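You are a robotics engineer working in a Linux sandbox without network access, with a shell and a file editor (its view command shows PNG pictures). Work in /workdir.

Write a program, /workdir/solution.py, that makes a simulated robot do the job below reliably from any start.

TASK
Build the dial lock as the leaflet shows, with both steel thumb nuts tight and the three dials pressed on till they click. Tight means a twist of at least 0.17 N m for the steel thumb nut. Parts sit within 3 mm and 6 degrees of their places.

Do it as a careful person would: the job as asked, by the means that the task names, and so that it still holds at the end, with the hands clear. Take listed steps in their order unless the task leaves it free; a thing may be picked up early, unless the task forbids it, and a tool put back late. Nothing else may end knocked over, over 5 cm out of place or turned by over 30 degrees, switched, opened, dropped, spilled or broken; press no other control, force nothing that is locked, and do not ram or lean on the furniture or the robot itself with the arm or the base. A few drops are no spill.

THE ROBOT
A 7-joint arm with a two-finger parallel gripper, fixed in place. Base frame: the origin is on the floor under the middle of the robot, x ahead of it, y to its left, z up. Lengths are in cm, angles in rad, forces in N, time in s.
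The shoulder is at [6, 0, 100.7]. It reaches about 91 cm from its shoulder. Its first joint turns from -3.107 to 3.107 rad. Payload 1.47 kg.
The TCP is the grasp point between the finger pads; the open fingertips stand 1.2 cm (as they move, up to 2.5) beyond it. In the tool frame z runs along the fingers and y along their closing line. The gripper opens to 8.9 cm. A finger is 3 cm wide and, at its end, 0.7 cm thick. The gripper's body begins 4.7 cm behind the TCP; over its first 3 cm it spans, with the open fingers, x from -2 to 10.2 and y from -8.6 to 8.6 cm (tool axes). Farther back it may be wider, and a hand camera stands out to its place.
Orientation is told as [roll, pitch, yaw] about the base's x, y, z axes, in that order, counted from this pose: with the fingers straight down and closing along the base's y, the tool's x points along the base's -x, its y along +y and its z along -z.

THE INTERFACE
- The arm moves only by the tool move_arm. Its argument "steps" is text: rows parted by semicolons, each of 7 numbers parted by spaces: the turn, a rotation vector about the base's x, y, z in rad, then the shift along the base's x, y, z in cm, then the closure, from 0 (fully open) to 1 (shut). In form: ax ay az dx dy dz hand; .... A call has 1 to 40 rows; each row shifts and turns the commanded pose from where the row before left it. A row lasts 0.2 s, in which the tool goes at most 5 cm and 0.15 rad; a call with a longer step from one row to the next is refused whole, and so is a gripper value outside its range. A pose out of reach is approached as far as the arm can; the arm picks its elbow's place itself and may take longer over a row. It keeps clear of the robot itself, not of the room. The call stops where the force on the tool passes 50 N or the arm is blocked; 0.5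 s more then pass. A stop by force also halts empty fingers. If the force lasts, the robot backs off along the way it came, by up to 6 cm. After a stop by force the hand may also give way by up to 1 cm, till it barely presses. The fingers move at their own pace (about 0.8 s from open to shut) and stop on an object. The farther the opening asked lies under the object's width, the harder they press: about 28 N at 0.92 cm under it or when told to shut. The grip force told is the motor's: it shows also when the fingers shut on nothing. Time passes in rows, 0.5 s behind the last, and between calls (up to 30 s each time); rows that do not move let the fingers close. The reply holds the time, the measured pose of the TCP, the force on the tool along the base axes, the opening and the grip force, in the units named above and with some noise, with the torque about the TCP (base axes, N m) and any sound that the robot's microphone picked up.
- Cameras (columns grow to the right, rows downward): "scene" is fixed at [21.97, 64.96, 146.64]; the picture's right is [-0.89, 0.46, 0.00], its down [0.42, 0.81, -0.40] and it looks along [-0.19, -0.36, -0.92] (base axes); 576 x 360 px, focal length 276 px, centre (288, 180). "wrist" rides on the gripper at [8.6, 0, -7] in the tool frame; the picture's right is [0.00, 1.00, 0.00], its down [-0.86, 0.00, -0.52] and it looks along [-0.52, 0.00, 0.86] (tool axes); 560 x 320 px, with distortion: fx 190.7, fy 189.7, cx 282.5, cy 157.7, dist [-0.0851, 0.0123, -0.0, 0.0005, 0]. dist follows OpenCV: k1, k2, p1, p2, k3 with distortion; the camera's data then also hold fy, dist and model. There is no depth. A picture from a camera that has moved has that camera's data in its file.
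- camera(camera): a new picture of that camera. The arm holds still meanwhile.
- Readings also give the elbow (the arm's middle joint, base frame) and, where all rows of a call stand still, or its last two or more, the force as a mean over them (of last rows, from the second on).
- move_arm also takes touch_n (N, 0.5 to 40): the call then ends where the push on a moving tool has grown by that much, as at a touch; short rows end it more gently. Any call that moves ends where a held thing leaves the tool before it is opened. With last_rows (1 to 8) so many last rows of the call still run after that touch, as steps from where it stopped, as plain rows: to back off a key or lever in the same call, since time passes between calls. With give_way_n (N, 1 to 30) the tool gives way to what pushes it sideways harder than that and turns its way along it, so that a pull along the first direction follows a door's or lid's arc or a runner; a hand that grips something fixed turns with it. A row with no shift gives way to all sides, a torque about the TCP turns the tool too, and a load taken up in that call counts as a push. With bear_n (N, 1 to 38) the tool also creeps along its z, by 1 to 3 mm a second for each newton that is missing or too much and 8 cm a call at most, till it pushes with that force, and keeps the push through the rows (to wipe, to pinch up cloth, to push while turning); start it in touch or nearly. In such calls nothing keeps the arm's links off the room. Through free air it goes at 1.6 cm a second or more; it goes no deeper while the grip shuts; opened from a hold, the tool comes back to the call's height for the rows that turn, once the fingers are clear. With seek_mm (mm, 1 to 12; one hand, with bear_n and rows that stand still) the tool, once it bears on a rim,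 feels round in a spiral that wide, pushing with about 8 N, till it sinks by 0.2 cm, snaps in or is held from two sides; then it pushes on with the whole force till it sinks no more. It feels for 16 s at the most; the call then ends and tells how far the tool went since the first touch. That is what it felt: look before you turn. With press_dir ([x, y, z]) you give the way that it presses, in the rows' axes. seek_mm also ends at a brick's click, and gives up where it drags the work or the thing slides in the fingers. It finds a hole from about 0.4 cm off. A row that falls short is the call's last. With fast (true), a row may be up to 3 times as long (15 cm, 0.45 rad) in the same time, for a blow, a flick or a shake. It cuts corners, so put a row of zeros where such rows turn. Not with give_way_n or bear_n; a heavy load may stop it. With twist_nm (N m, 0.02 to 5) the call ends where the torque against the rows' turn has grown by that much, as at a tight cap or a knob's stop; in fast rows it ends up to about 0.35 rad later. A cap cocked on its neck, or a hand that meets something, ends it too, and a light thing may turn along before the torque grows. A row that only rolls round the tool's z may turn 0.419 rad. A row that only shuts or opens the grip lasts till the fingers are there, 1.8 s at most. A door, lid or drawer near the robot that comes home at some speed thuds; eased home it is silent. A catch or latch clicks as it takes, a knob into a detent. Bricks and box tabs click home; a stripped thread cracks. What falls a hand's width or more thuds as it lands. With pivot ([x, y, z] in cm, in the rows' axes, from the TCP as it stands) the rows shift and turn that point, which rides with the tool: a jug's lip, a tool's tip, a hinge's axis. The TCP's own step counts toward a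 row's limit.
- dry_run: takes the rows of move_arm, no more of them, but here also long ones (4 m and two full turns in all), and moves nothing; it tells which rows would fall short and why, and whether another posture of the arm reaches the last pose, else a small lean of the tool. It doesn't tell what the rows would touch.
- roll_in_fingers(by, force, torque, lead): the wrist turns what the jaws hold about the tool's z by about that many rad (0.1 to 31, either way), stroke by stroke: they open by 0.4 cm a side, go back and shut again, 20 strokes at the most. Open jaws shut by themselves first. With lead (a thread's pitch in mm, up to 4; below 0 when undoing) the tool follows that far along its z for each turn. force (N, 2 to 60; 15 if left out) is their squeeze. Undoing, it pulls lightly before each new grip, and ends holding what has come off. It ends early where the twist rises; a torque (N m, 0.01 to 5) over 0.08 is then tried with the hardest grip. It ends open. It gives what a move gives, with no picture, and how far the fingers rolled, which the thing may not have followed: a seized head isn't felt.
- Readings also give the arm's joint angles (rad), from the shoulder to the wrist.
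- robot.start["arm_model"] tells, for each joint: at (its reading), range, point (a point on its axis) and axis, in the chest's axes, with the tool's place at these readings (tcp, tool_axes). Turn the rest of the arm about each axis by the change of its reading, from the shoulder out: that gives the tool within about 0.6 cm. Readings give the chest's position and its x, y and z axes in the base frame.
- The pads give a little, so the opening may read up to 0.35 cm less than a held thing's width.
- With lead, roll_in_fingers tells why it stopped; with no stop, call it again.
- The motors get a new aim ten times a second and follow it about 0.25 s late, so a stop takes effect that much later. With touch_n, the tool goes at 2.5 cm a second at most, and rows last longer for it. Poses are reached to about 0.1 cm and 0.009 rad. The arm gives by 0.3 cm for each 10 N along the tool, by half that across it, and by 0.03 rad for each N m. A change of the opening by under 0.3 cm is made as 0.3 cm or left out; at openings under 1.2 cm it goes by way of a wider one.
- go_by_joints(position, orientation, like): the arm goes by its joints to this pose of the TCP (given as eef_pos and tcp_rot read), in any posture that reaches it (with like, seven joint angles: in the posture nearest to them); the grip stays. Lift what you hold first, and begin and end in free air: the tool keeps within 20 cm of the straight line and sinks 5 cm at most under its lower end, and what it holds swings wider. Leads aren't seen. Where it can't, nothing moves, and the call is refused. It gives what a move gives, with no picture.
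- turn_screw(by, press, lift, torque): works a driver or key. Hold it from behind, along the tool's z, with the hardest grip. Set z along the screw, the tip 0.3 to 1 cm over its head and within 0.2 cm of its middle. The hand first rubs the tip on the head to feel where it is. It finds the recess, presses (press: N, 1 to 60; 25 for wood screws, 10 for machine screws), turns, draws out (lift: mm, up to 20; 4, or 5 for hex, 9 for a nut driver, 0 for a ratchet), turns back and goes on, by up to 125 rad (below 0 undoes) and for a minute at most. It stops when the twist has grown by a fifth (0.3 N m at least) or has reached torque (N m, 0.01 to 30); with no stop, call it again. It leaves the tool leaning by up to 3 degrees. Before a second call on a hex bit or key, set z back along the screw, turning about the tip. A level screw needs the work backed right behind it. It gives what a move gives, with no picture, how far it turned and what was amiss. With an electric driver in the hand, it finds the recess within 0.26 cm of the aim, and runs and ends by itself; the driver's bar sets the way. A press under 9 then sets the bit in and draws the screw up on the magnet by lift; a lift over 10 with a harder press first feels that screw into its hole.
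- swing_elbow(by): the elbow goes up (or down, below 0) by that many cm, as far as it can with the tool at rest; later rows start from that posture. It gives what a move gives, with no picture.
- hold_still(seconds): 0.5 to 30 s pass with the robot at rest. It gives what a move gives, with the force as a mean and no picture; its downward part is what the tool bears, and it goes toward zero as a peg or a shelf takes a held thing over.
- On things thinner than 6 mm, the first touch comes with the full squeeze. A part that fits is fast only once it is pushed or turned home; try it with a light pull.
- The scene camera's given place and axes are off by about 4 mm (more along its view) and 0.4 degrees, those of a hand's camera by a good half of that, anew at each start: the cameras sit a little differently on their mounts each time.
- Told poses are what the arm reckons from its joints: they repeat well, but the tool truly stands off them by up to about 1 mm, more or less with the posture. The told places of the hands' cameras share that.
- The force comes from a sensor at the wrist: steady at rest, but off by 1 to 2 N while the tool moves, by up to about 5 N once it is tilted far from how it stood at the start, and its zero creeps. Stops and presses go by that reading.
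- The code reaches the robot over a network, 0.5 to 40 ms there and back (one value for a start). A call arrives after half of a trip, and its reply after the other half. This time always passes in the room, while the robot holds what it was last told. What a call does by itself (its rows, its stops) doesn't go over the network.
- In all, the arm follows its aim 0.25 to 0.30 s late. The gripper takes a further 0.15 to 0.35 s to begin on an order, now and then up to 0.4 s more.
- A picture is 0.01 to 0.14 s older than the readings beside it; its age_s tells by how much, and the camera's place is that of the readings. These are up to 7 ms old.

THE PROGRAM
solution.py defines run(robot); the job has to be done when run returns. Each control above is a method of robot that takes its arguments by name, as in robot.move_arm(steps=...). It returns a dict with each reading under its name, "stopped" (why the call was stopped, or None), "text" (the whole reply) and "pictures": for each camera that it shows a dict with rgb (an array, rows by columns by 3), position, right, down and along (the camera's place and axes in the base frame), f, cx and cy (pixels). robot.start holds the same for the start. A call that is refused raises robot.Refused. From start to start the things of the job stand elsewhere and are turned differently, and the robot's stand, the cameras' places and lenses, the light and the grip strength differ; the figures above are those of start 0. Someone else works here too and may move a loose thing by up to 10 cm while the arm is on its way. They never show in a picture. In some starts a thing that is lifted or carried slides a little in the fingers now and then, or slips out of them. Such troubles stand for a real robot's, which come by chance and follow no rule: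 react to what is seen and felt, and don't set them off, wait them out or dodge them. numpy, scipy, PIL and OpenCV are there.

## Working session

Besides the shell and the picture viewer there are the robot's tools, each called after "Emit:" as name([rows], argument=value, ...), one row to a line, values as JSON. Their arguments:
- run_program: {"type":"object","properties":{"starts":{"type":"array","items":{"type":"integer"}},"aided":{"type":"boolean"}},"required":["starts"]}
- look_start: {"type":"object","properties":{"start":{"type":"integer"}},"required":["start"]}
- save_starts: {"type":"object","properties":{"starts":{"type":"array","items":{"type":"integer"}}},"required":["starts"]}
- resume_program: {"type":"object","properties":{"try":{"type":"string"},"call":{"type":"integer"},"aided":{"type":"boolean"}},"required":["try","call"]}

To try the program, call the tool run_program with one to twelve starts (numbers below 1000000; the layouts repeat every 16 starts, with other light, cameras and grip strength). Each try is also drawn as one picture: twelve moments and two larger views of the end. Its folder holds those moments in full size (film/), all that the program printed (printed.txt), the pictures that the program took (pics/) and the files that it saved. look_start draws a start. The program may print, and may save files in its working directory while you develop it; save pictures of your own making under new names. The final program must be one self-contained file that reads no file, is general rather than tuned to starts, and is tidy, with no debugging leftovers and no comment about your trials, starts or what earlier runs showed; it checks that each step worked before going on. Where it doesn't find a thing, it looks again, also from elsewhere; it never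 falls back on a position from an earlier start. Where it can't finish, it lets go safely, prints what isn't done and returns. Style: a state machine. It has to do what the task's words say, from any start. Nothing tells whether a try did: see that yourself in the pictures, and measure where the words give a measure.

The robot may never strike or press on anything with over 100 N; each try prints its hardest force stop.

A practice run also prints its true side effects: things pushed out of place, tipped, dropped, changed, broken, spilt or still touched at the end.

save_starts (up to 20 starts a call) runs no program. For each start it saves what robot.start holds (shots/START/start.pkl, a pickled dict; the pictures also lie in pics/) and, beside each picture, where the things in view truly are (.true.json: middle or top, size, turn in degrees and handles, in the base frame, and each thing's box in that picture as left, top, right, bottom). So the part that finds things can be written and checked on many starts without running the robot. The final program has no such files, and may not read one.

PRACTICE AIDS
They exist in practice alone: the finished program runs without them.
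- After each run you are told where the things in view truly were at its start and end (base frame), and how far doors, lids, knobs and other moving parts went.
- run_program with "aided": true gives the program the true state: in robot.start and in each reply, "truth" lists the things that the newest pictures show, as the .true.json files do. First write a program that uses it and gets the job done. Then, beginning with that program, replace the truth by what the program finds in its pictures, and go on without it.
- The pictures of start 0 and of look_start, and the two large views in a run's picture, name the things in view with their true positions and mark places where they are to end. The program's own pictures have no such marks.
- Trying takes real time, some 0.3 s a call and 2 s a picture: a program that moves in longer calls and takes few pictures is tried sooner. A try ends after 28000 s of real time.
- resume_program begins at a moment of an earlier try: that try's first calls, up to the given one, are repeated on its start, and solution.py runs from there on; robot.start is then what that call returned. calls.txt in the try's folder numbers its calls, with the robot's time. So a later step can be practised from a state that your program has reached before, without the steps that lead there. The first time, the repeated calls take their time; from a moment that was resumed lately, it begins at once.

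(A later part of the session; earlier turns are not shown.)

Emit:
run_program(starts=[1000,1001,1002,1003,1004,1005,1006,1007,1008,1009])

```text
start 1000: the program ran to its end; ended at 865 s after 354 calls; force stops 0; side effects: none; picture: runs/043_start1000/film.png
truly, at the start (base frame, cm): red code wheel middle [26.9, 65.8, 75.3], turned -157.0 degrees; white code wheel middle [41.3, 31.4, 75.3], turned -32.0 degrees; blue code wheel middle [15.2, 64.4, 75.3], turned 49.0 degrees; locking bar middle [55.8, 13.7, 75.6], turned 56.0 degrees; black lock cover middle [23.0, 38.6, 75.7], turned -43.0 degrees; number dial middle [39.0, 56.0, 74.8], turned 111.0 degrees; number dial middle [52.6, 24.7, 74.8], turned 27.0 degrees; number dial middle [61.0, 31.9, 74.8], turned 90.0 degrees; steel thumb nut middle [58.5, 42.5, 74.7], turned 109.0 degrees; steel thumb nut middle [64.2, 36.5, 74.7], turned 20.0 degrees; blue latch cover middle [0.7, 68.6, 74.2], turned -42.0 degrees; rusty slide bolt middle [-3.2, 75.3, 75.8], turned 43.0 degrees; cover rest middle [23.0, 38.6, 74.7], turned -43.0 degrees; brass thumb nut middle [12.0, 81.3, 74.7], turned -45.0 degrees; brass thumb nut middle [7.1, 86.3, 74.7], turned -45.0 degrees; red stud cap middle [15.6, 85.6, 74.8], turned -45.0 degrees
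truly, at the end (base frame, cm): locking bar middle [40.8, 41.5, 77.8], turned -45.0 degrees; black lock cover middle [42.1, 42.8, 77.8], turned -45.0 degrees; number dial middle [46.5, 39.4, 79.7], turned 99.0 degrees; number dial middle [42.6, 43.3, 79.7], turned 45.0 degrees; number dial middle [38.7, 47.2, 79.7], turned 103.0 degrees; steel thumb nut middle [49.4, 35.4, 78.8], turned 14.0 degrees; steel thumb nut middle [34.7, 50.1, 78.8], turned -46.0 degrees; cover rest middle [23.0, 38.6, 74.7], turned -43.0 degrees
The dial lock is built.

start 1001: the program ran to its end; ended at 919 s after 400 calls; force stops 0; side effects: none; picture: runs/043_start1001/film.png
truly, at the start (base frame, cm): red code wheel middle [36.7, 38.9, 75.3], turned 99.0 degrees; white code wheel middle [57.3, 45.0, 75.3], turned -165.0 degrees; blue code wheel middle [25.3, 59.2, 75.3], turned 53.0 degrees; locking bar middle [27.7, 46.5, 75.6], turned 113.0 degrees; black lock cover middle [17.5, 39.9, 75.7], turned -46.0 degrees; number dial middle [30.9, 28.3, 74.8], turned -178.0 degrees; number dial middle [45.4, 22.8, 74.8], turned 69.0 degrees; number dial middle [51.1, 14.0, 74.8], turned -16.0 degrees; steel thumb nut middle [68.5, 40.7, 74.7], turned -72.0 degrees; steel thumb nut middle [57.0, 17.5, 74.7], turned -111.0 degrees; cover rest middle [17.5, 39.9, 74.7], turned -46.0 degrees
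truly, at the end (base frame, cm): locking bar middle [40.8, 41.5, 77.8], turned -45.0 degrees; black lock cover middle [42.1, 42.8, 77.8], turned -45.0 degrees; number dial middle [46.4, 39.4, 79.7], turned -178.0 degrees; number dial middle [38.7, 47.2, 79.7], turned 81.0 degrees; number dial middle [42.6, 43.3, 79.7], turned 11.0 degrees; steel thumb nut middle [49.4, 35.4, 78.8], turned -80.0 degrees; steel thumb nut middle [34.7, 50.1, 78.8], turned -92.0 degrees; cover rest middle [17.5, 39.9, 74.7], turned -46.0 degrees
The dial lock is built.

start 1002: the program ran to its end; ended at 897 s after 379 calls; force stops 0; side effects: none; picture: runs/043_start1002/film.png
truly, at the start (base frame, cm): red code wheel middle [40.1, 50.9, 75.3], turned -45.0 degrees; white code wheel middle [23.6, 34.6, 75.3], turned 117.0 degrees; blue code wheel middle [58.7, 42.4, 75.3], turned 59.0 degrees; locking bar middle [64.7, 29.0, 75.6], turned 49.0 degrees; black lock cover middle [34.0, 37.4, 75.7], turned -48.0 degrees; number dial middle [62.8, 14.5, 74.8], turned 2.0 degrees; number dial middle [37.8, 17.7, 74.8], turned 31.0 degrees; number dial middle [61.6, 36.4, 74.8], turned -176.0 degrees; steel thumb nut middle [52.6, 8.3, 74.7], turned -31.0 degrees; steel thumb nut middle [71.8, 14.3, 74.7], turned 110.0 degrees; cover rest middle [34.0, 37.4, 74.7], turned -48.0 degrees
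truly, at the end (base frame, cm): locking bar middle [47.8, 34.5, 77.8], turned -45.0 degrees; black lock cover middle [49.1, 35.8, 77.8], turned -45.0 degrees; number dial middle [45.7, 40.1, 79.7], turned 34.0 degrees; number dial middle [53.5, 32.3, 79.7], turned 47.0 degrees; number dial middle [49.6, 36.2, 79.7], turned -119.0 degrees; steel thumb nut middle [56.5, 28.4, 78.8], turned -11.0 degrees; steel thumb nut middle [41.8, 43.1, 78.8], turned 141.0 degrees; cover rest middle [34.0, 37.4, 74.7], turned -48.0 degrees
The dial lock is built.

start 1003: the program ran to its end; ended at 842 s after 335 calls; force stops 0; side effects: none; picture: runs/043_start1003/film.png
truly, at the start (base frame, cm): red code wheel middle [24.1, 61.5, 75.3], turned -27.0 degrees; white code wheel middle [54.7, 45.1, 75.3], turned 106.0 degrees; blue code wheel middle [41.7, 27.4, 75.3], turned -60.0 degrees; locking bar middle [57.5, 7.1, 75.6], turned 95.0 degrees; black lock cover middle [29.2, 39.9, 75.7], turned -54.0 degrees; number dial middle [71.8, 16.1, 74.8], turned -160.0 degrees; number dial middle [39.3, 17.7, 74.8], turned -13.0 degrees; number dial middle [58.6, 34.9, 74.8], turned -34.0 degrees; steel thumb nut middle [52.6, 21.2, 74.7], turned 97.0 degrees; steel thumb nut middle [69.9, 23.0, 74.7], turned 114.0 degrees; cover rest middle [29.2, 39.9, 74.7], turned -54.0 degrees; leaflet middle [74.5, 51.3, 87.3], turned -32.0 degrees
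truly, at the end (base frame, cm): locking bar middle [47.9, 34.5, 77.8], turned -46.0 degrees; black lock cover middle [49.1, 35.7, 77.8], turned -45.0 degrees; number dial middle [45.7, 40.1, 79.7], turned -127.0 degrees; number dial middle [49.6, 36.2, 79.7], turned 7.0 degrees; number dial middle [53.5, 32.3, 79.7], turned -31.0 degrees; steel thumb nut middle [56.5, 28.4, 78.8], turned 55.0 degrees; steel thumb nut middle [41.8, 43.1, 78.8], turned 142.0 degrees; cover rest middle [29.2, 39.9, 74.7], turned -54.0 degrees
The dial lock is built.

start 1004: the program ran to its end; ended at 857 s after 363 calls; force stops 0; side effects: none; picture: runs/043_start1004/film.png
truly, at the start (base frame, cm): red code wheel middle [22.9, 53.9, 75.3], turned -122.0 degrees; white code wheel middle [51.0, 39.0, 75.3], turned -39.0 degrees; blue code wheel middle [38.4, 44.1, 75.3], turned 46.0 degrees; locking bar middle [48.0, 5.7, 75.6], turned 146.0 degrees; black lock cover middle [30.1, 34.4, 75.7], turned -45.0 degrees; number dial middle [72.7, 9.4, 74.8], turned -26.0 degrees; number dial middle [69.9, 28.2, 74.8], turned 75.0 degrees; number dial middle [41.6, 23.0, 74.8], turned 51.0 degrees; steel thumb nut middle [58.1, 15.8, 74.7], turned 77.0 degrees; steel thumb nut middle [58.7, -3.1, 74.7], turned 106.0 degrees; cover rest middle [30.1, 34.4, 74.7], turned -45.0 degrees; blue latch cover middle [7.8, 54.5, 74.2], turned -42.0 degrees
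truly, at the end (base frame, cm): locking bar middle [47.9, 27.4, 77.8], turned -45.0 degrees; black lock cover middle [49.2, 28.6, 77.8], turned -45.0 degrees; number dial middle [45.7, 33.0, 79.7], turned 12.0 degrees; number dial middle [49.6, 29.2, 79.7], turned 132.0 degrees; number dial middle [53.5, 25.3, 79.7], turned 64.0 degrees; steel thumb nut middle [41.8, 36.0, 78.8], turned 154.0 degrees; steel thumb nut middle [56.5, 21.3, 78.8], turned 142.0 degrees; cover rest middle [30.1, 34.4, 74.7], turned -45.0 degrees
The dial lock is built.

start 1005: the program ran to its end; ended at 915 s after 366 calls; force stops 0; side effects: none; picture: runs/043_start1005/film.png
truly, at the start (base frame, cm): red code wheel middle [11.2, 63.5, 75.3], turned 165.0 degrees; white code wheel middle [23.7, 54.6, 75.3], turned -147.0 degrees; blue code wheel middle [31.4, 43.6, 75.3], turned 155.0 degrees; locking bar middle [41.6, 22.9, 75.6], turned -78.0 degrees; black lock cover middle [15.4, 46.1, 75.7], turned -47.0 degrees; number dial middle [60.5, 22.1, 74.8], turned 11.0 degrees; number dial middle [52.1, 14.5, 74.8], turned 133.0 degrees; number dial middle [37.6, 34.1, 74.8], turned 85.0 degrees; steel thumb nut middle [53.5, 25.2, 74.7], turned -141.0 degrees; steel thumb nut middle [51.7, 32.3, 74.7], turned 34.0 degrees; cover rest middle [15.4, 46.1, 74.7], turned -47.0 degrees
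truly, at the end (base frame, cm): locking bar middle [37.2, 45.0, 77.8], turned -45.0 degrees; black lock cover middle [38.5, 46.3, 77.8], turned -45.0 degrees; number dial middle [42.9, 42.9, 79.7], turned 34.0 degrees; number dial middle [39.0, 46.8, 79.7], turned 161.0 degrees; number dial middle [35.1, 50.7, 79.7], turned 83.0 degrees; steel thumb nut middle [31.2, 53.7, 78.8], turned -135.0 degrees; steel thumb nut middle [45.9, 39.0, 78.8], turned 25.0 degrees; cover rest middle [15.4, 46.1, 74.7], turned -47.0 degrees
The dial lock is built.

start 1006: the program ran to its end; ended at 886 s after 368 calls; force stops 0; side effects: none; picture: runs/043_start1006/film.png
truly, at the start (base frame, cm): red code wheel middle [43.2, -1.2, 75.3], turned 64.0 degrees; white code wheel middle [57.1, 21.1, 75.3], turned 74.0 degrees; blue code wheel middle [57.3, -0.2, 75.3], turned 11.0 degrees; locking bar middle [32.2, -22.7, 75.6], turned 32.0 degrees; black lock cover middle [40.9, 20.3, 75.7], turned -90.0 degrees; number dial middle [44.8, -21.6, 74.8], turned -49.0 degrees; number dial middle [32.9, 6.4, 74.8], turned -46.0 degrees; number dial middle [52.3, -21.5, 74.8], turned -150.0 degrees; steel thumb nut middle [41.4, -7.4, 74.7], turned 38.0 degrees; steel thumb nut middle [57.4, -7.8, 74.7], turned 170.0 degrees; cover rest middle [40.9, 20.3, 74.7], turned -90.0 degrees; leaflet middle [77.0, -4.5, 87.3], turned -74.0 degrees
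truly, at the end (base frame, cm): locking bar middle [48.2, 0.4, 77.8], turned -90.0 degrees; black lock cover middle [50.0, 0.5, 77.8], turned -90.0 degrees; number dial middle [50.7, 0.5, 79.7], turned -22.0 degrees; number dial middle [50.7, -5.0, 79.7], turned -59.0 degrees; number dial middle [50.7, 6.0, 79.7], turned -127.0 degrees; steel thumb nut middle [50.0, -9.9, 78.8], turned 32.0 degrees; steel thumb nut middle [50.0, 10.9, 78.8], turned 172.0 degrees; cover rest middle [40.9, 20.3, 74.7], turned -90.0 degrees; leaflet middle [77.0, -4.5, 87.3], turned -74.0 degrees
The dial lock is built.

start 1007: the program ran to its end; ended at 848 s after 334 calls; force stops 0; side effects: none; picture: runs/043_start1007/film.png
truly, at the start (base frame, cm): red code wheel middle [23.0, 53.7, 75.3], turned 95.0 degrees; white code wheel middle [15.1, 51.0, 75.3], turned 29.0 degrees; blue code wheel middle [32.8, 56.8, 75.3], turned 101.0 degrees; locking bar middle [48.4, 17.3, 75.6], turned -16.0 degrees; black lock cover middle [26.6, 32.0, 75.7], turned -46.0 degrees; number dial middle [70.7, 18.2, 74.8], turned -78.0 degrees; number dial middle [38.2, 35.8, 74.8], turned 45.0 degrees; number dial middle [51.4, 5.6, 74.8], turned -26.0 degrees; steel thumb nut middle [61.2, 40.2, 74.7], turned -5.0 degrees; steel thumb nut middle [62.0, 21.7, 74.7], turned 121.0 degrees; cover rest middle [26.6, 32.0, 74.7], turned -46.0 degrees; blue latch cover middle [7.8, 61.5, 74.2], turned -42.0 degrees; brass thumb nut middle [19.1, 74.3, 74.7], turned -45.0 degrees; rusty slide bolt middle [3.9, 68.2, 75.8], turned 43.0 degrees
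truly, at the end (base frame, cm): locking bar middle [47.9, 34.5, 77.8], turned -45.0 degrees; black lock cover middle [49.1, 35.7, 77.8], turned -45.0 degrees; number dial middle [49.6, 36.2, 79.7], turned -50.0 degrees; number dial middle [45.7, 40.1, 79.7], turned -42.0 degrees; number dial middle [53.5, 32.3, 79.7], turned 11.0 degrees; steel thumb nut middle [41.8, 43.1, 78.8], turned 47.0 degrees; steel thumb nut middle [56.5, 28.4, 78.8], turned 132.0 degrees; cover rest middle [26.6, 32.0, 74.7], turned -46.0 degrees
The dial lock is built.

start 1008: the program ran to its end; ended at 1072 s after 463 calls; force stops 0; side effects: none; picture: runs/043_start1008/film.png
truly, at the start (base frame, cm): red code wheel middle [21.4, 58.2, 75.3], turned 46.0 degrees; white code wheel middle [35.2, 66.2, 75.3], turned 151.0 degrees; blue code wheel middle [26.0, 69.4, 75.3], turned -87.0 degrees; locking bar middle [47.9, 33.2, 75.6], turned 141.0 degrees; black lock cover middle [29.6, 39.4, 75.7], turned -34.0 degrees; number dial middle [49.2, 20.7, 74.8], turned 32.0 degrees; number dial middle [68.8, 37.3, 74.8], turned 52.0 degrees; number dial middle [60.8, 23.2, 74.8], turned 39.0 degrees; steel thumb nut middle [48.7, 55.7, 74.7], turned 70.0 degrees; steel thumb nut middle [60.5, 43.4, 74.7], turned 157.0 degrees; blue latch cover middle [4.2, 72.1, 74.2], turned -42.0 degrees; rusty slide bolt middle [0.3, 78.8, 75.8], turned 43.0 degrees; cover rest middle [29.6, 39.4, 74.7], turned -34.0 degrees
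truly, at the end (base frame, cm): locking bar middle [44.3, 45.1, 77.8], turned -45.0 degrees; black lock cover middle [45.6, 46.3, 77.8], turned -45.0 degrees; number dial middle [46.1, 46.8, 79.7], turned 50.0 degrees; number dial middle [50.0, 42.9, 79.7], turned 66.0 degrees; number dial middle [42.2, 50.7, 79.7], turned 59.0 degrees; steel thumb nut middle [52.9, 39.0, 78.8], turned -87.0 degrees; steel thumb nut middle [38.2, 53.7, 78.8], turned 172.0 degrees; cover rest middle [29.6, 39.4, 74.7], turned -34.0 degrees
The dial lock is built.

start 1009: the program ran to its end; ended at 978 s after 405 calls; force stops 0; side effects: none; picture: runs/043_start1009/film.png
truly, at the start (base frame, cm): red code wheel middle [51.6, 51.7, 75.3], turned 16.0 degrees; white code wheel middle [28.9, 65.9, 75.3], turned -87.0 degrees; blue code wheel middle [40.6, 59.5, 75.3], turned 53.0 degrees; locking bar middle [44.9, 17.4, 75.6], turned -143.0 degrees; black lock cover middle [26.0, 36.6, 75.7], turned -23.0 degrees; number dial middle [62.2, 24.8, 74.8], turned -85.0 degrees; number dial middle [58.1, 17.3, 74.8], turned -27.0 degrees; number dial middle [43.4, 28.4, 74.8], turned 138.0 degrees; steel thumb nut middle [49.3, 11.3, 74.7], turned -65.0 degrees; steel thumb nut middle [37.1, 23.8, 74.7], turned 84.0 degrees
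truly, at the end (base frame, cm): locking bar middle [47.9, 34.5, 77.8], turned -45.0 degrees; black lock cover middle [49.1, 35.8, 77.8], turned -45.0 degrees; number dial middle [45.7, 40.1, 79.7], turned -27.0 degrees; number dial middle [49.6, 36.2, 79.7], turned 0.0 degrees; number dial middle [53.5, 32.3, 79.7], turned 147.0 degrees; steel thumb nut middle [56.5, 28.4, 78.8], turned -46.0 degrees; steel thumb nut middle [41.8, 43.1, 78.8], turned 82.0 degrees; cover rest middle [26.0, 36.6, 74.7], turned -23.0 degrees
The dial lock is built.
```

```bash
cd /workdir && cmp solution.py final_v1.py && echo same && wc -l solution.py && ls runs | tail -30 && ls runs/043_start1008
```

```text
same
1397 solution.py
035_start32
035_start33
035_start34
035_start35
035_start36
035_start37
035_start38
035_start39
035_start40
035_start41
042_start224
042_start241
042_start252
042_start259
042_start269
042_start281
042_start286
042_start300
042_start308
042_start32
043_start1000
043_start1001
043_start1002
043_start1003
043_start1004
043_start1005
043_start1006
043_start1007
043_start1008
043_start1009
calls.txt
film
film.png
pics
printed.txt
solution.py
```

View /workdir/runs/043_start1008/film.png

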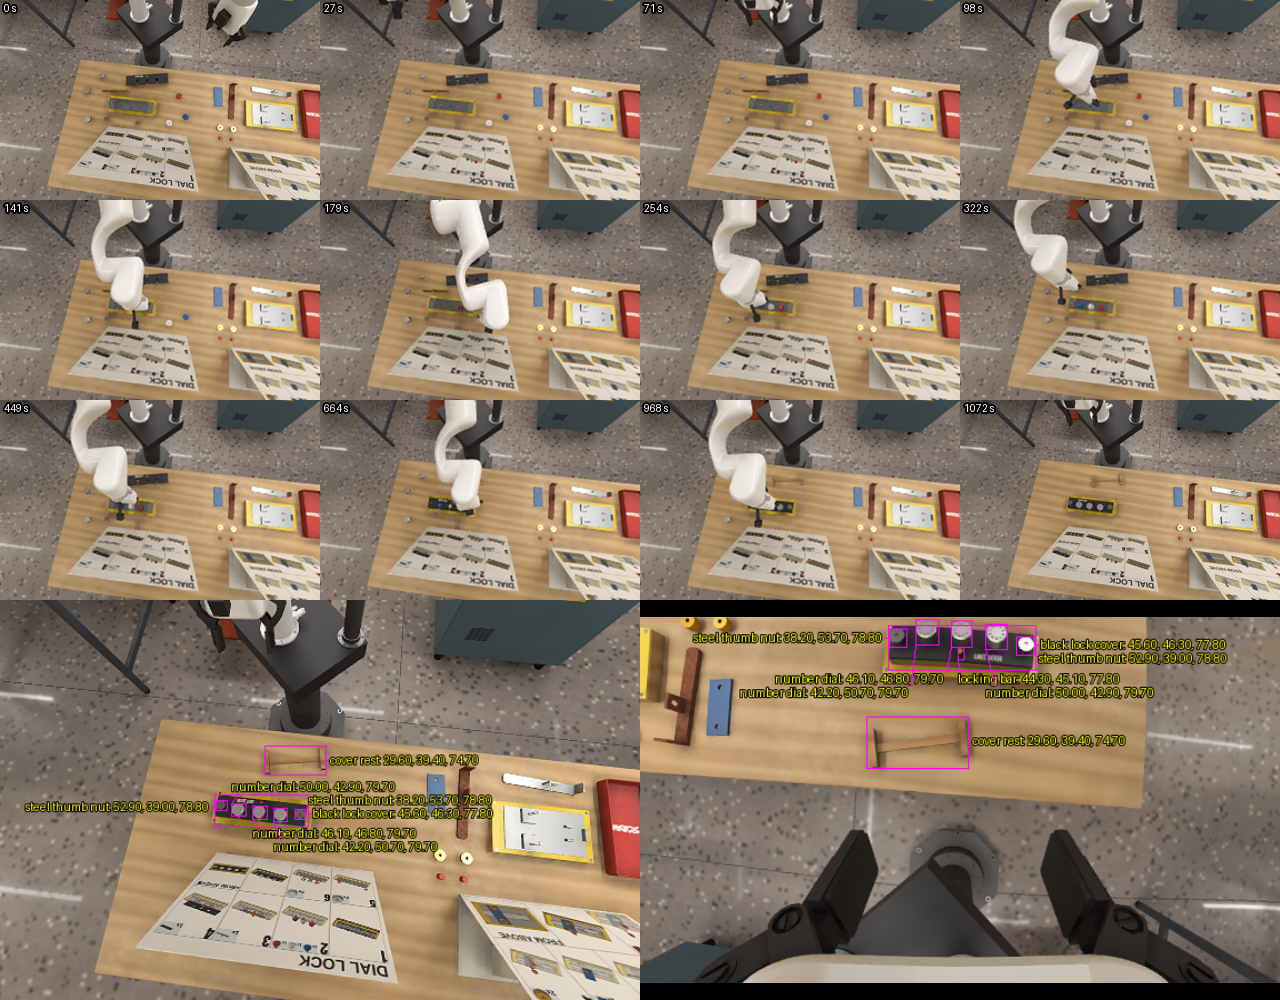

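```bash
cd /workdir && for s in 1000 1001 1002 1003 1004 1005 1006 1007 1008 1009; do echo "== $s: $(wc -l < runs/043_start$s/calls.txt) calls, $(ls runs/043_start$s/pics/*.png | wc -l) pics; $(tail -1 runs/043_start$s/calls.txt | cut -c1-100)"; cat runs/043_start$s/printed.txt; done; head -40 runs/043_start1008/calls.txt | cut -c1-220
```

```text
== 1000: 354 calls, 62 pics; 354 864.6 s camera
The dial lock is built.
== 1001: 400 calls, 69 pics; 400 919.4 s camera
The dial lock is built.
== 1002: 379 calls, 65 pics; 379 896.9 s camera
The dial lock is built.
== 1003: 335 calls, 60 pics; 335 842.0 s camera
The dial lock is built.
== 1004: 363 calls, 60 pics; 363 856.8 s camera
The dial lock is built.
== 1005: 366 calls, 62 pics; 366 914.6 s camera
The dial lock is built.
== 1006: 368 calls, 58 pics; 368 885.9 s camera
The dial lock is built.
== 1007: 334 calls, 56 pics; 334 847.8 s camera
The dial lock is built.
== 1008: 463 calls, 79 pics; 463 1071.6 s camera
The dial lock is built.
== 1009: 405 calls, 75 pics; 405 978.0 s camera
The dial lock is built.
1 1.4 s move_arm
2 3.9 s go_by_joints
3 5.5 s move_arm
4 5.5 s camera
5 9.7 s move_arm
6 9.8 s camera
7 13.9 s move_arm
8 15.7 s move_arm
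9 15.7 s camera
10 19.8 s move_arm
11 22.1 s move_arm
12 23.3 s move_arm
13 23.3 s camera
14 27.4 s move_arm
15 29.3 s move_arm
16 29.4 s camera
17 33.7 s move_arm
18 33.7 s camera
19 37.6 s move_arm
20 39.9 s move_arm
21 41.1 s move_arm
22 41.1 s camera
23 45.0 s move_arm
24 46.2 s move_arm
25 49.0 s move_arm
26 50.1 s swing_elbow
27 50.2 s camera
28 59.8 s move_arm
29 61.4 s move_arm
30 61.4 s camera
31 70.7 s move_arm
32 70.8 s camera
33 79.8 s move_arm
34 81.0 s swing_elbow
35 83.4 s move_arm
36 84.4 s swing_elbow
37 84.4 s camera
38 86.2 s move_arm
39 86.3 s camera
40 88.5 s move_arm
```

```bash
cd /workdir && sed -n 1,420p solution.py
```

```text
"""Builds the dial lock: three code wheels, locking bar, cover, two thumb nuts, three dials.

Lengths are in cm, angles in rad. The lock's frame has X to the right as seen from the
robot, Y away from it and Z up from the table top. A part's frame lies in its underside.
"""
from dataclasses import dataclass, replace
from itertools import product, takewhile

import cv2
import numpy as np
from scipy import ndimage, optimize
from scipy.spatial.transform import Rotation

UP = np.array([0.0, 0.0, 1.0])
FLAT = np.array([1.0, 1.0, 0.0])
TABLE = 74.0                      # nominal height of the table top; measured with the case


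def wrap(angle):
    return (angle + np.pi) % (2 * np.pi) - np.pi


def ramp(value, low, high):
    return np.clip((value - low) / (high - low), 0.0, 1.0)


def along(angle):
    return np.stack([np.cos(angle), np.sin(angle), np.zeros_like(angle)], axis=-1)


def about_z(angle):
    return Rotation.from_euler("z", angle).as_matrix()


def apart(first, second):
    """The distance of two points as seen from above."""
    return np.linalg.norm((first - second) * FLAT, axis=-1)


def grid(half, cell):
    """Points of a square in the plane z = 0, rows along y."""
    line = np.arange(-round(half / cell), round(half / cell) + 1) * cell
    x, y = np.meshgrid(line, line)
    return np.dstack([x, y, np.zeros_like(x)])


def corners(xs, ys, zs):
    return np.array([(x, y, z) for x in xs for y in ys for z in zs], float)


@dataclass
class Pose:
    """A place and a turn about the vertical."""
    at: np.ndarray
    yaw: float = 0.0

    def world(self, points):
        return self.at + np.asarray(points, float) @ about_z(self.yaw).T

    def local(self, points):
        return (np.asarray(points, float) - self.at) @ about_z(self.yaw)


# ---------------------------------------------------------------- the hand

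SHOULDER = np.array([6.0, 0.0, 100.7])
CAMERA = np.array([8.6, 0.0, -7.0])     # in the tool frame
NADIR_TILT = 0.54                       # at this tilt the camera looks straight down
FULL_OPENING = 8.9


def fingertip(opening):
    """How far the fingertips stand beyond the TCP."""
    return np.sqrt(5.5 ** 2 - ((opening - 1.85) / 2) ** 2) - 3.0


def azimuth(point):
    return np.arctan2(point[1] - SHOULDER[1], point[0] - SHOULDER[0])


@dataclass
class Stance:
    """A pose of the tool. The camera's side faces the heading; a tilt swings the tips that way."""
    at: np.ndarray
    heading: float
    tilt: float = 0.0

    @classmethod
    def with_point(cls, tool_point, place, heading, tilt=0.0):
        """The stance that brings a point of the tool to a place."""
        return cls(place - cls(place, heading, tilt).axes @ tool_point, heading, tilt)

    @property
    def axes(self):
        return Rotation.from_euler("yz", [-self.tilt, self.heading]).as_matrix() * (1, -1, -1)

    @property
    def swing(self):
        """How far the last joint is turned from its middle."""
        return wrap(self.heading - azimuth(self.at))

    def shifted(self, by):
        return replace(self, at=self.at + by)

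    @property
    def wrist(self):
        flange = self.at - 24.7 * self.axes[:, 2]
        inward = (SHOULDER - flange) @ self.axes * FLAT
        return flange + 7.6 * self.axes @ inward / np.linalg.norm(inward)

    def reachable(self):
        return (abs(self.swing) < 2.65 and apart(self.at - 24.7 * self.axes[:, 2], SHOULDER) > 18
                and 15 < np.linalg.norm(self.wrist - SHOULDER) < 64.2)

    def outline(self, opening):
        """Points on those sides of the hand and the wrist that come nearest to the table."""
        hand = np.r_[corners((-1.5, 1.5), (-opening / 2 - 1, opening / 2 + 1), [2.5]),
                     corners((-2.0, 2.0), np.linspace(-8.6, 8.6, 5), [-4.7]),
                     corners((6.0, 10.2), np.linspace(-4.5, 4.5, 4), (-4.7, -9.0)),
                     corners([-6.0], np.linspace(-4.5, 4.5, 4), (-10.0, -13.0, -16.0))]
        return np.r_[self.at + hand @ self.axes.T, self.wrist + corners((-3.0, 3.0), (-3.0, 3.0), [-5.0])]

# ---------------------------------------------------------------- pictures

GREY_TINT = np.array([-0.16, -0.30])    # log(R/G), log(G/B) of colourless things, counted from the table's


def logarithms(picture):
    return np.log(cv2.GaussianBlur(picture["rgb"].astype(np.float32) + 8, (0, 0), 0.6))


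def rough_table_tint(picture):
    """The table's tint in this light: a common one that has the floor's and other greys beside it."""
    cell = 0.02
    bins = np.arange(-0.6, 1.2, cell)
    tints = -np.diff(logarithms(picture)).reshape(-1, 2)
    counts = ndimage.gaussian_filter(np.histogram2d(*tints.T, bins=bins)[0], (1.5, 2.5))
    pairs = counts ** 2 * ndimage.shift(counts, -GREY_TINT / cell, order=1)
    return bins[np.array(np.unravel_index(pairs.argmax(), pairs.shape))] + cell / 2


class View:
    """A wrist picture: its camera model, and its colours measured against the table's."""

    def __init__(self, picture, table_tint, mount, tcp, tool_axes, opening):
        self.mount = mount              # shift and turn of the camera on its mount
        self.told_place = np.array(picture["position"], float)
        axes = np.array([picture["right"], picture["down"], picture["along"]], float)
        self.told_axes = Rotation.from_matrix(axes).as_matrix()
        self.focal = np.array([picture["f"], picture.get("fy", picture["f"])])
        self.centre = np.array([picture["cx"], picture["cy"]])
        self.dist = np.array(picture.get("dist", np.zeros(5)), float)
        self.maps = self._colour_maps(picture, table_tint)
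        self.maps["seen"] = self._beside_hand(tcp, tool_axes, opening)

    @staticmethod
    def _table_tint(tint, wood):
        """The table's tint at each pixel, as it drifts with the light, and the pixels that have it."""
        for width in (0.10, 0.07, 0.05):
            near = np.linalg.norm((tint - wood) / (1.0, 1.7), axis=2) < width
            wood = np.median(tint[near], axis=0) if near.any() else wood
        x, y = np.meshgrid(np.linspace(-1, 1, tint.shape[1]), np.linspace(-1, 1, tint.shape[0]))
        basis, drift = np.dstack([np.ones_like(x), x, y]), np.zeros((3, 2))
        for _ in range(6):
            off = tint[::4, ::4] - wood
            used = np.linalg.norm((off - basis[::4, ::4] @ drift - (0.0, 0.02)) / (1.0, 1.7), axis=2) < 0.05
            rows = basis[::4, ::4][used]
            drift = np.linalg.solve(rows.T @ rows + 20 * np.eye(3), rows.T @ off[used])
        return wood + basis @ drift, near if near.any() else ~near

    def _colour_maps(self, picture, table_tint):
        rgb, logs = picture["rgb"].astype(np.float32) + 8, logarithms(picture)
        tint = -np.diff(logs)
        wood, is_wood = self._table_tint(tint, table_tint)
        red, yellow = np.moveaxis(tint - wood, 2, 0)
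        light = logs[..., 1] - np.median(logs[..., 1][is_wood])
        grey = np.median(wood[is_wood], axis=0) + GREY_TINT
        balanced = rgb * np.exp([-grey[0], 0.0, grey[1]]) / np.median(rgb[..., 1][is_wood])
        glare = ramp(rgb[..., 1], 245, 258)
        colourless = ramp(yellow, -0.10, -0.22) * ramp(red, -0.42, -0.3) * ramp(red, 0.05, -0.05)
        maps = {
            "wood": ramp(np.hypot(red / 0.15, yellow / 0.26), 1.0, 0.6) * ramp(light, -1.4, -1.1),
            "yellow": np.maximum(ramp(yellow, 0.15, 0.35) * ramp(red, 0.45, 0.3), glare),
            "grey": colourless,
            "greyish": ramp(colourless, 0.1, 0.45),
            "drab": np.maximum(colourless, ramp(light, -0.3, -0.65) * ramp(yellow, -0.05, -0.18)),
            "red": ramp(red, 0.3, 0.55),
            "blue": ramp(red, -0.24, -0.36) * ramp(yellow, -0.38, -0.55),
            "light": balanced.mean(axis=2),
            "warmth": balanced @ (0.5, 0.5, -1.0),
            "redness": balanced @ (1.0, -1.0, 0.0),
            "blueness": balanced[..., 2],
            "brass": np.where(glare > 0.5, 0.5, balanced @ (0.0, 1.0, -np.exp(-GREY_TINT[1]))),
        }
        return {name: values.astype(np.float32) for name, values in maps.items()}

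    def _beside_hand(self, tcp, tool_axes, opening):
        seen = np.ones(self.maps["light"].shape, np.float32)
        half, tip = opening / 2, fingertip(opening)
        finger = np.r_[corners((-1.6, 1.6), (half - 0.1, half + 0.9), [tip + 0.1]),
                       corners((-1.6, 1.6), (half - 0.1, half + 1.9), [tip - 4.0])]
        link = np.r_[corners((-1.9, 1.9), (half, half + 2.6), [tip - 3.6]),
                     corners((-1.9, 1.9), (1.0, 8.6), [-6.0])]
        for piece in (finger, link, finger * (1, -1, 1), link * (1, -1, 1)):
            pixels = self.project(tcp + piece @ tool_axes.T)
            cv2.fillConvexPoly(seen, cv2.convexHull(np.round(pixels).astype(np.int32)), 0)
        seen[round(self.centre[1] + 0.72 * self.focal[1]):] = 0
        return seen

    def camera(self, mount=None):
        mount = self.mount if mount is None else mount
        return (self.told_place + mount[:3] @ self.told_axes,
                Rotation.from_rotvec(mount[3:]).as_matrix() @ self.told_axes)

    def project(self, points, mount=None):
        place, axes = self.camera(mount)
        ray = (points - place) @ axes.T
        x, y = np.moveaxis(np.clip(ray[..., :2] / np.maximum(ray[..., 2:], 1e-3), -3, 3), -1, 0)
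        k1, k2, p1, p2, k3 = self.dist
        r2 = x * x + y * y
        gain = 1 + r2 * (k1 + r2 * (k2 + r2 * k3))
        bent = np.stack([x * gain + 2 * p1 * x * y + p2 * (r2 + 2 * x * x),
                         y * gain + p1 * (r2 + 2 * y * y) + 2 * p2 * x * y], axis=-1)
        return bent * self.focal + self.centre

    def sample(self, name, points):
        """A map's values where these points of the room show; 0 where they are hidden."""
        pixels = self.project(points).astype(np.float32).reshape(len(points), -1, 2)
        values, seen = (cv2.remap(self.maps[key], pixels, None, cv2.INTER_LINEAR)
                        for key in (name, "seen"))
        return (values * (seen > 0.99)).reshape(points.shape[:-1])


# ---------------------------------------------------------------- finding things by colour

def box(length, width, middle=0.0):
    return lambda x, y: (abs(x) <= length / 2) & (abs(y - middle) <= width / 2)


def frame(length, width, band):
    return lambda x, y: box(length, width)(x, y) & ~box(length - 2 * band, width - 2 * band)(x, y)


def ends(inner, outer, width):
    return lambda x, y: (abs(x) >= inner) & box(2 * outer, width)(x, y)


def ring(inner, outer):
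    return lambda x, y: (np.hypot(x, y) >= inner) & (np.hypot(x, y) <= outer)


@dataclass(eq=False)
class Pattern:
    """A look from above: terms of (colour, region, share that rules out, share that is sure)."""
    height: float
    half: float
    yaws: np.ndarray
    terms: list


def disc_pattern(colour, radius, height):
    return Pattern(height, 3.5, np.zeros(1), [
        (colour, ring(0, radius), 0.1, 1.0), (colour, ring(2.3, 3.1), 0.4, 0.1), ("wood", ring(2.0, 2.8), 0.2, 0.7)])


def shape_pattern(colour, height, *boxes):
    """A shape of one colour, made of boxes (length, width, middle), the longest first."""
    def grown(by):
        return lambda x, y: np.any([box(length + by, width + by, middle)(x, y)
                                    for length, width, middle in boxes], axis=0)

    length = boxes[0][0]
    return Pattern(height, length / 2 + 1.5, np.arange(0, 2 * np.pi, min(0.5 / length, 0.08)),
                   [(colour, box(*sizes), 0.3, 1.0) for sizes in boxes]
                   + [(colour, lambda x, y: grown(1.0)(x, y) & ~grown(0.2)(x, y), 0.5, 0.0)])


HALF_TURN = np.radians(np.arange(0, 180, 2.5))
CASE = Pattern(2.2, 16, HALF_TURN, [
    ("yellow", frame(26.8, 8.8, 1.2), 0.3, 1.0), ("grey", box(22, 4), 0.4, 0.9),
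    ("yellow", frame(31, 13, 1.2), 0.5, 0.1)])
DRAB_PLATE = Pattern(1.8, 15, HALF_TURN, [
    ("drab", box(23.0, 5.0), 0.5, 0.92), ("drab", ends(9, 11.3, 5.0), 0.4, 0.9),
    ("wood", frame(27.5, 9.2, 1.0), 0.2, 0.7)])
BRASS_ROD = Pattern(0.7, 10, HALF_TURN, [
    ("yellow", box(14.4, 0.8), 0.4, 1.0), ("yellow", ends(5.5, 7.3, 0.8), 0.3, 0.8),
    ("yellow", ends(8.2, 9.6, 0.8), 0.75, 0.1), ("wood", frame(17, 3.8, 0.7), 0.15, 0.6)])
RED_DISC = disc_pattern("red", 1.5, 0.8)
BLUE_DISC = disc_pattern("blue", 1.5, 0.8)
GREY_DISC = disc_pattern("grey", 1.2, 1.4)


def search(view, pattern, centre, half, cell=0.25):
    """All (score, pose) at which the pattern shows round a point of the table, best first."""
    points = grid(half + pattern.half, cell) + centre
    maps = {name: view.sample(name, points + pattern.height * UP)
            for name in {"seen"} | {term[0] for term in pattern.terms}}
    patch = grid(pattern.half, cell)
    best, best_yaw = np.zeros((2,) + points.shape[:2])
    for yaw in pattern.yaws:
        x, y, _ = np.moveaxis(patch @ about_z(yaw), 2, 0)
        score = 1.0
        for name, region, low, high in pattern.terms:
            mask = region(x, y).astype(np.float32)
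            share, seen = (cv2.filter2D(maps[key], -1, mask / mask.sum(), borderType=cv2.BORDER_CONSTANT)
                           for key in (name, "seen"))
            score = score * ramp(share / np.maximum(seen, 0.75), low, high)
        best_yaw[score > best] = yaw
        best = np.maximum(best, score)
    best = ndimage.gaussian_filter(best, 0.7)
    peaks = (best > 0.25) & (best == ndimage.maximum_filter(best, round(2.5 / cell)))
    peaks &= np.linalg.norm(points - centre, axis=2) <= half
    found = [(best[i, j], Pose(points[i, j], best_yaw[i, j])) for i, j in np.argwhere(peaks)]
    return sorted(found, key=lambda hit: -hit[0])


# ---------------------------------------------------------------- measuring things by their edges

@dataclass
class Edge:
    """Points of a thing's edge, with normals, and the step that a colour makes along them."""
    points: np.ndarray
    normals: np.ndarray
    colour: str
    step: float
    depth: float = 0.0          # where the side faces the camera, the outline lies so much lower


def circle(radius, height, colour, step, depth=0.0):
    normals = along(np.linspace(0, 2 * np.pi, int(16 + 20 * radius), endpoint=False))
    return Edge(radius * normals + height * UP, normals, colour, step, depth)


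def sides(length, width, height, colour, step, depth=0.0):
    """The two long and the two short sides of a rectangle, as two edges."""
    long = corners(np.linspace(-1, 1, 40) * (length / 2 - 0.4), (-width / 2, width / 2), [height])
    short = corners((-length / 2, length / 2), np.linspace(-1, 1, 14) * (width / 2 - 0.25), [height])
    return [Edge(long, np.sign(long) * (0, 1, 0), colour, step, depth),
            Edge(short, np.sign(short) * (1, 0, 0), colour, step, depth)]


def trace(view, pose, edge, span):
    """How far along its normals an edge shows from where it is expected: (offset, found, seen)."""
    cell = 0.025
    offsets = np.arange(-round(span / cell) - 4, round(span / cell) + 5) * cell
    facing = ((pose.local(view.camera()[0]) - edge.points) * edge.normals).sum(axis=1) > 0
    outline = edge.points - edge.depth * facing[:, None] * UP
    line = outline[:, None] + offsets[:, None] * edge.normals[:, None]
    sideways = 0.06 * np.cross(UP, edge.normals)[:, None]
    points = pose.world(np.stack([line - sideways, line, line + sideways], axis=1))
    seen = view.sample("seen", points).min(axis=(1, 2)) > 0.5
    profile = view.sample(edge.colour, points).mean(axis=1)
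    rise = ndimage.gaussian_filter1d(profile, 2.0, axis=1, order=1, mode="nearest") * 10 / edge.step
    peak = rise[:, 4:-4].argmax(axis=1) + 4
    before, top, after = (rise[np.arange(len(peak)), peak + k] for k in (-1, 0, 1))
    found = seen & (top > 1) & (top >= before) & (top >= after)
    between = 0.5 * (after - before) / np.maximum(2 * top - before - after, 1e-6)
    return offsets[peak] + cell * np.clip(between, -0.5, 0.5), found, seen


def fit(view, pose, edges, spans=(0.5, 0.25, 0.15), turning=False):
    """The pose near a guess that suits the edges, and the share of the worst edge that agrees."""
    for span in spans:
        traces = [trace(view, pose, edge, span) for edge in edges]
        offsets, found, seen = (np.concatenate(column) for column in zip(*traces))
        points = np.concatenate([edge.points for edge in edges])
        normals = np.concatenate([edge.normals for edge in edges])
        which = np.concatenate([np.full(len(edge.points), k) for k, edge in enumerate(edges)])
        # unknowns: shift, turn, and how much wider each edge shows than it is
        rows = np.c_[normals[:, :2], np.cross(points, normals)[:, 2] * turning, np.eye(len(edges))[which]]
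        prior = np.diag([1e-2, 1e-2, 1e-2] + [4.0] * len(edges))
        weights = found * 1.0
        for scale in (1.0, 0.5, 0.25, 0.25):
            change = np.linalg.solve(rows.T * weights @ rows + prior, rows.T * weights @ offsets)
            misses = offsets - rows @ change
            weights = found / (1 + (misses / (scale * span)) ** 2) ** 2
        pose = Pose(pose.world((*change[:2], 0.0)), pose.yaw + change[2])
    agrees = found & (abs(misses) < 0.07) & (abs(change[3:][which]) < 0.12)
    shares = [agrees[which == k].sum() / max(seen[which == k].sum(), 0.4 * (which == k).sum())
              for k in range(len(edges))]
    return pose, min(shares)


TRAY = sides(24.0, 5.8, 3.45, "warmth", 0.1)


def calibrate(views, lock):
    """The lock's pose and the camera's place on its mount, from views of the tray's rim."""
    mount = views[0].mount
    for span in (0.7, 0.3, 0.2):
        marks = []
        for view in views:
            for edge in TRAY:
                offsets, found, _ = trace(view, lock, edge, span)
                points, normals = edge.points[found], edge.normals[found]
                shown = lock.world(points + offsets[found, None] * normals)
                way = view.project(shown + 0.1 * np.cross(UP, normals) @ about_z(lock.yaw).T) - view.project(shown)
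                across = way[:, ::-1] * (1, -1) / np.linalg.norm(way, axis=1, keepdims=True)
                marks.append((view, points, normals, view.project(shown), across))

        def misses(x):
            pose = Pose(x[:3], x[3])
            return np.concatenate([
                ((view.project(pose.world(points + x[10] * normals), x[4:10]) - pixels) * across).sum(axis=1)
                for view, points, normals, pixels, across in marks])

        def costs(x):
            miss = misses(x) / (2.5 * span)
            return np.r_[2.5 * span * np.sign(miss) * np.sqrt(np.log1p(miss ** 2)),
                         (x[2] - TABLE) / 0.6, x[4:7] / 0.15, x[7:10] / 0.003, x[10] / 0.02]

        result = optimize.least_squares(costs, np.r_[lock.at, lock.yaw, mount, 0.0], x_scale="jac")
        lock = Pose(result.x[:3], result.x[3])
        mount[:] = result.x[4:10]
    expected = sum((view.sample("seen", lock.world(edge.points)) > 0.5).sum() for view in views for edge in TRAY)
    return lock, (abs(misses(result.x)) < 0.8).sum() / max(expected, 1)


# ---------------------------------------------------------------- the kit, as the leaflet shows it
```

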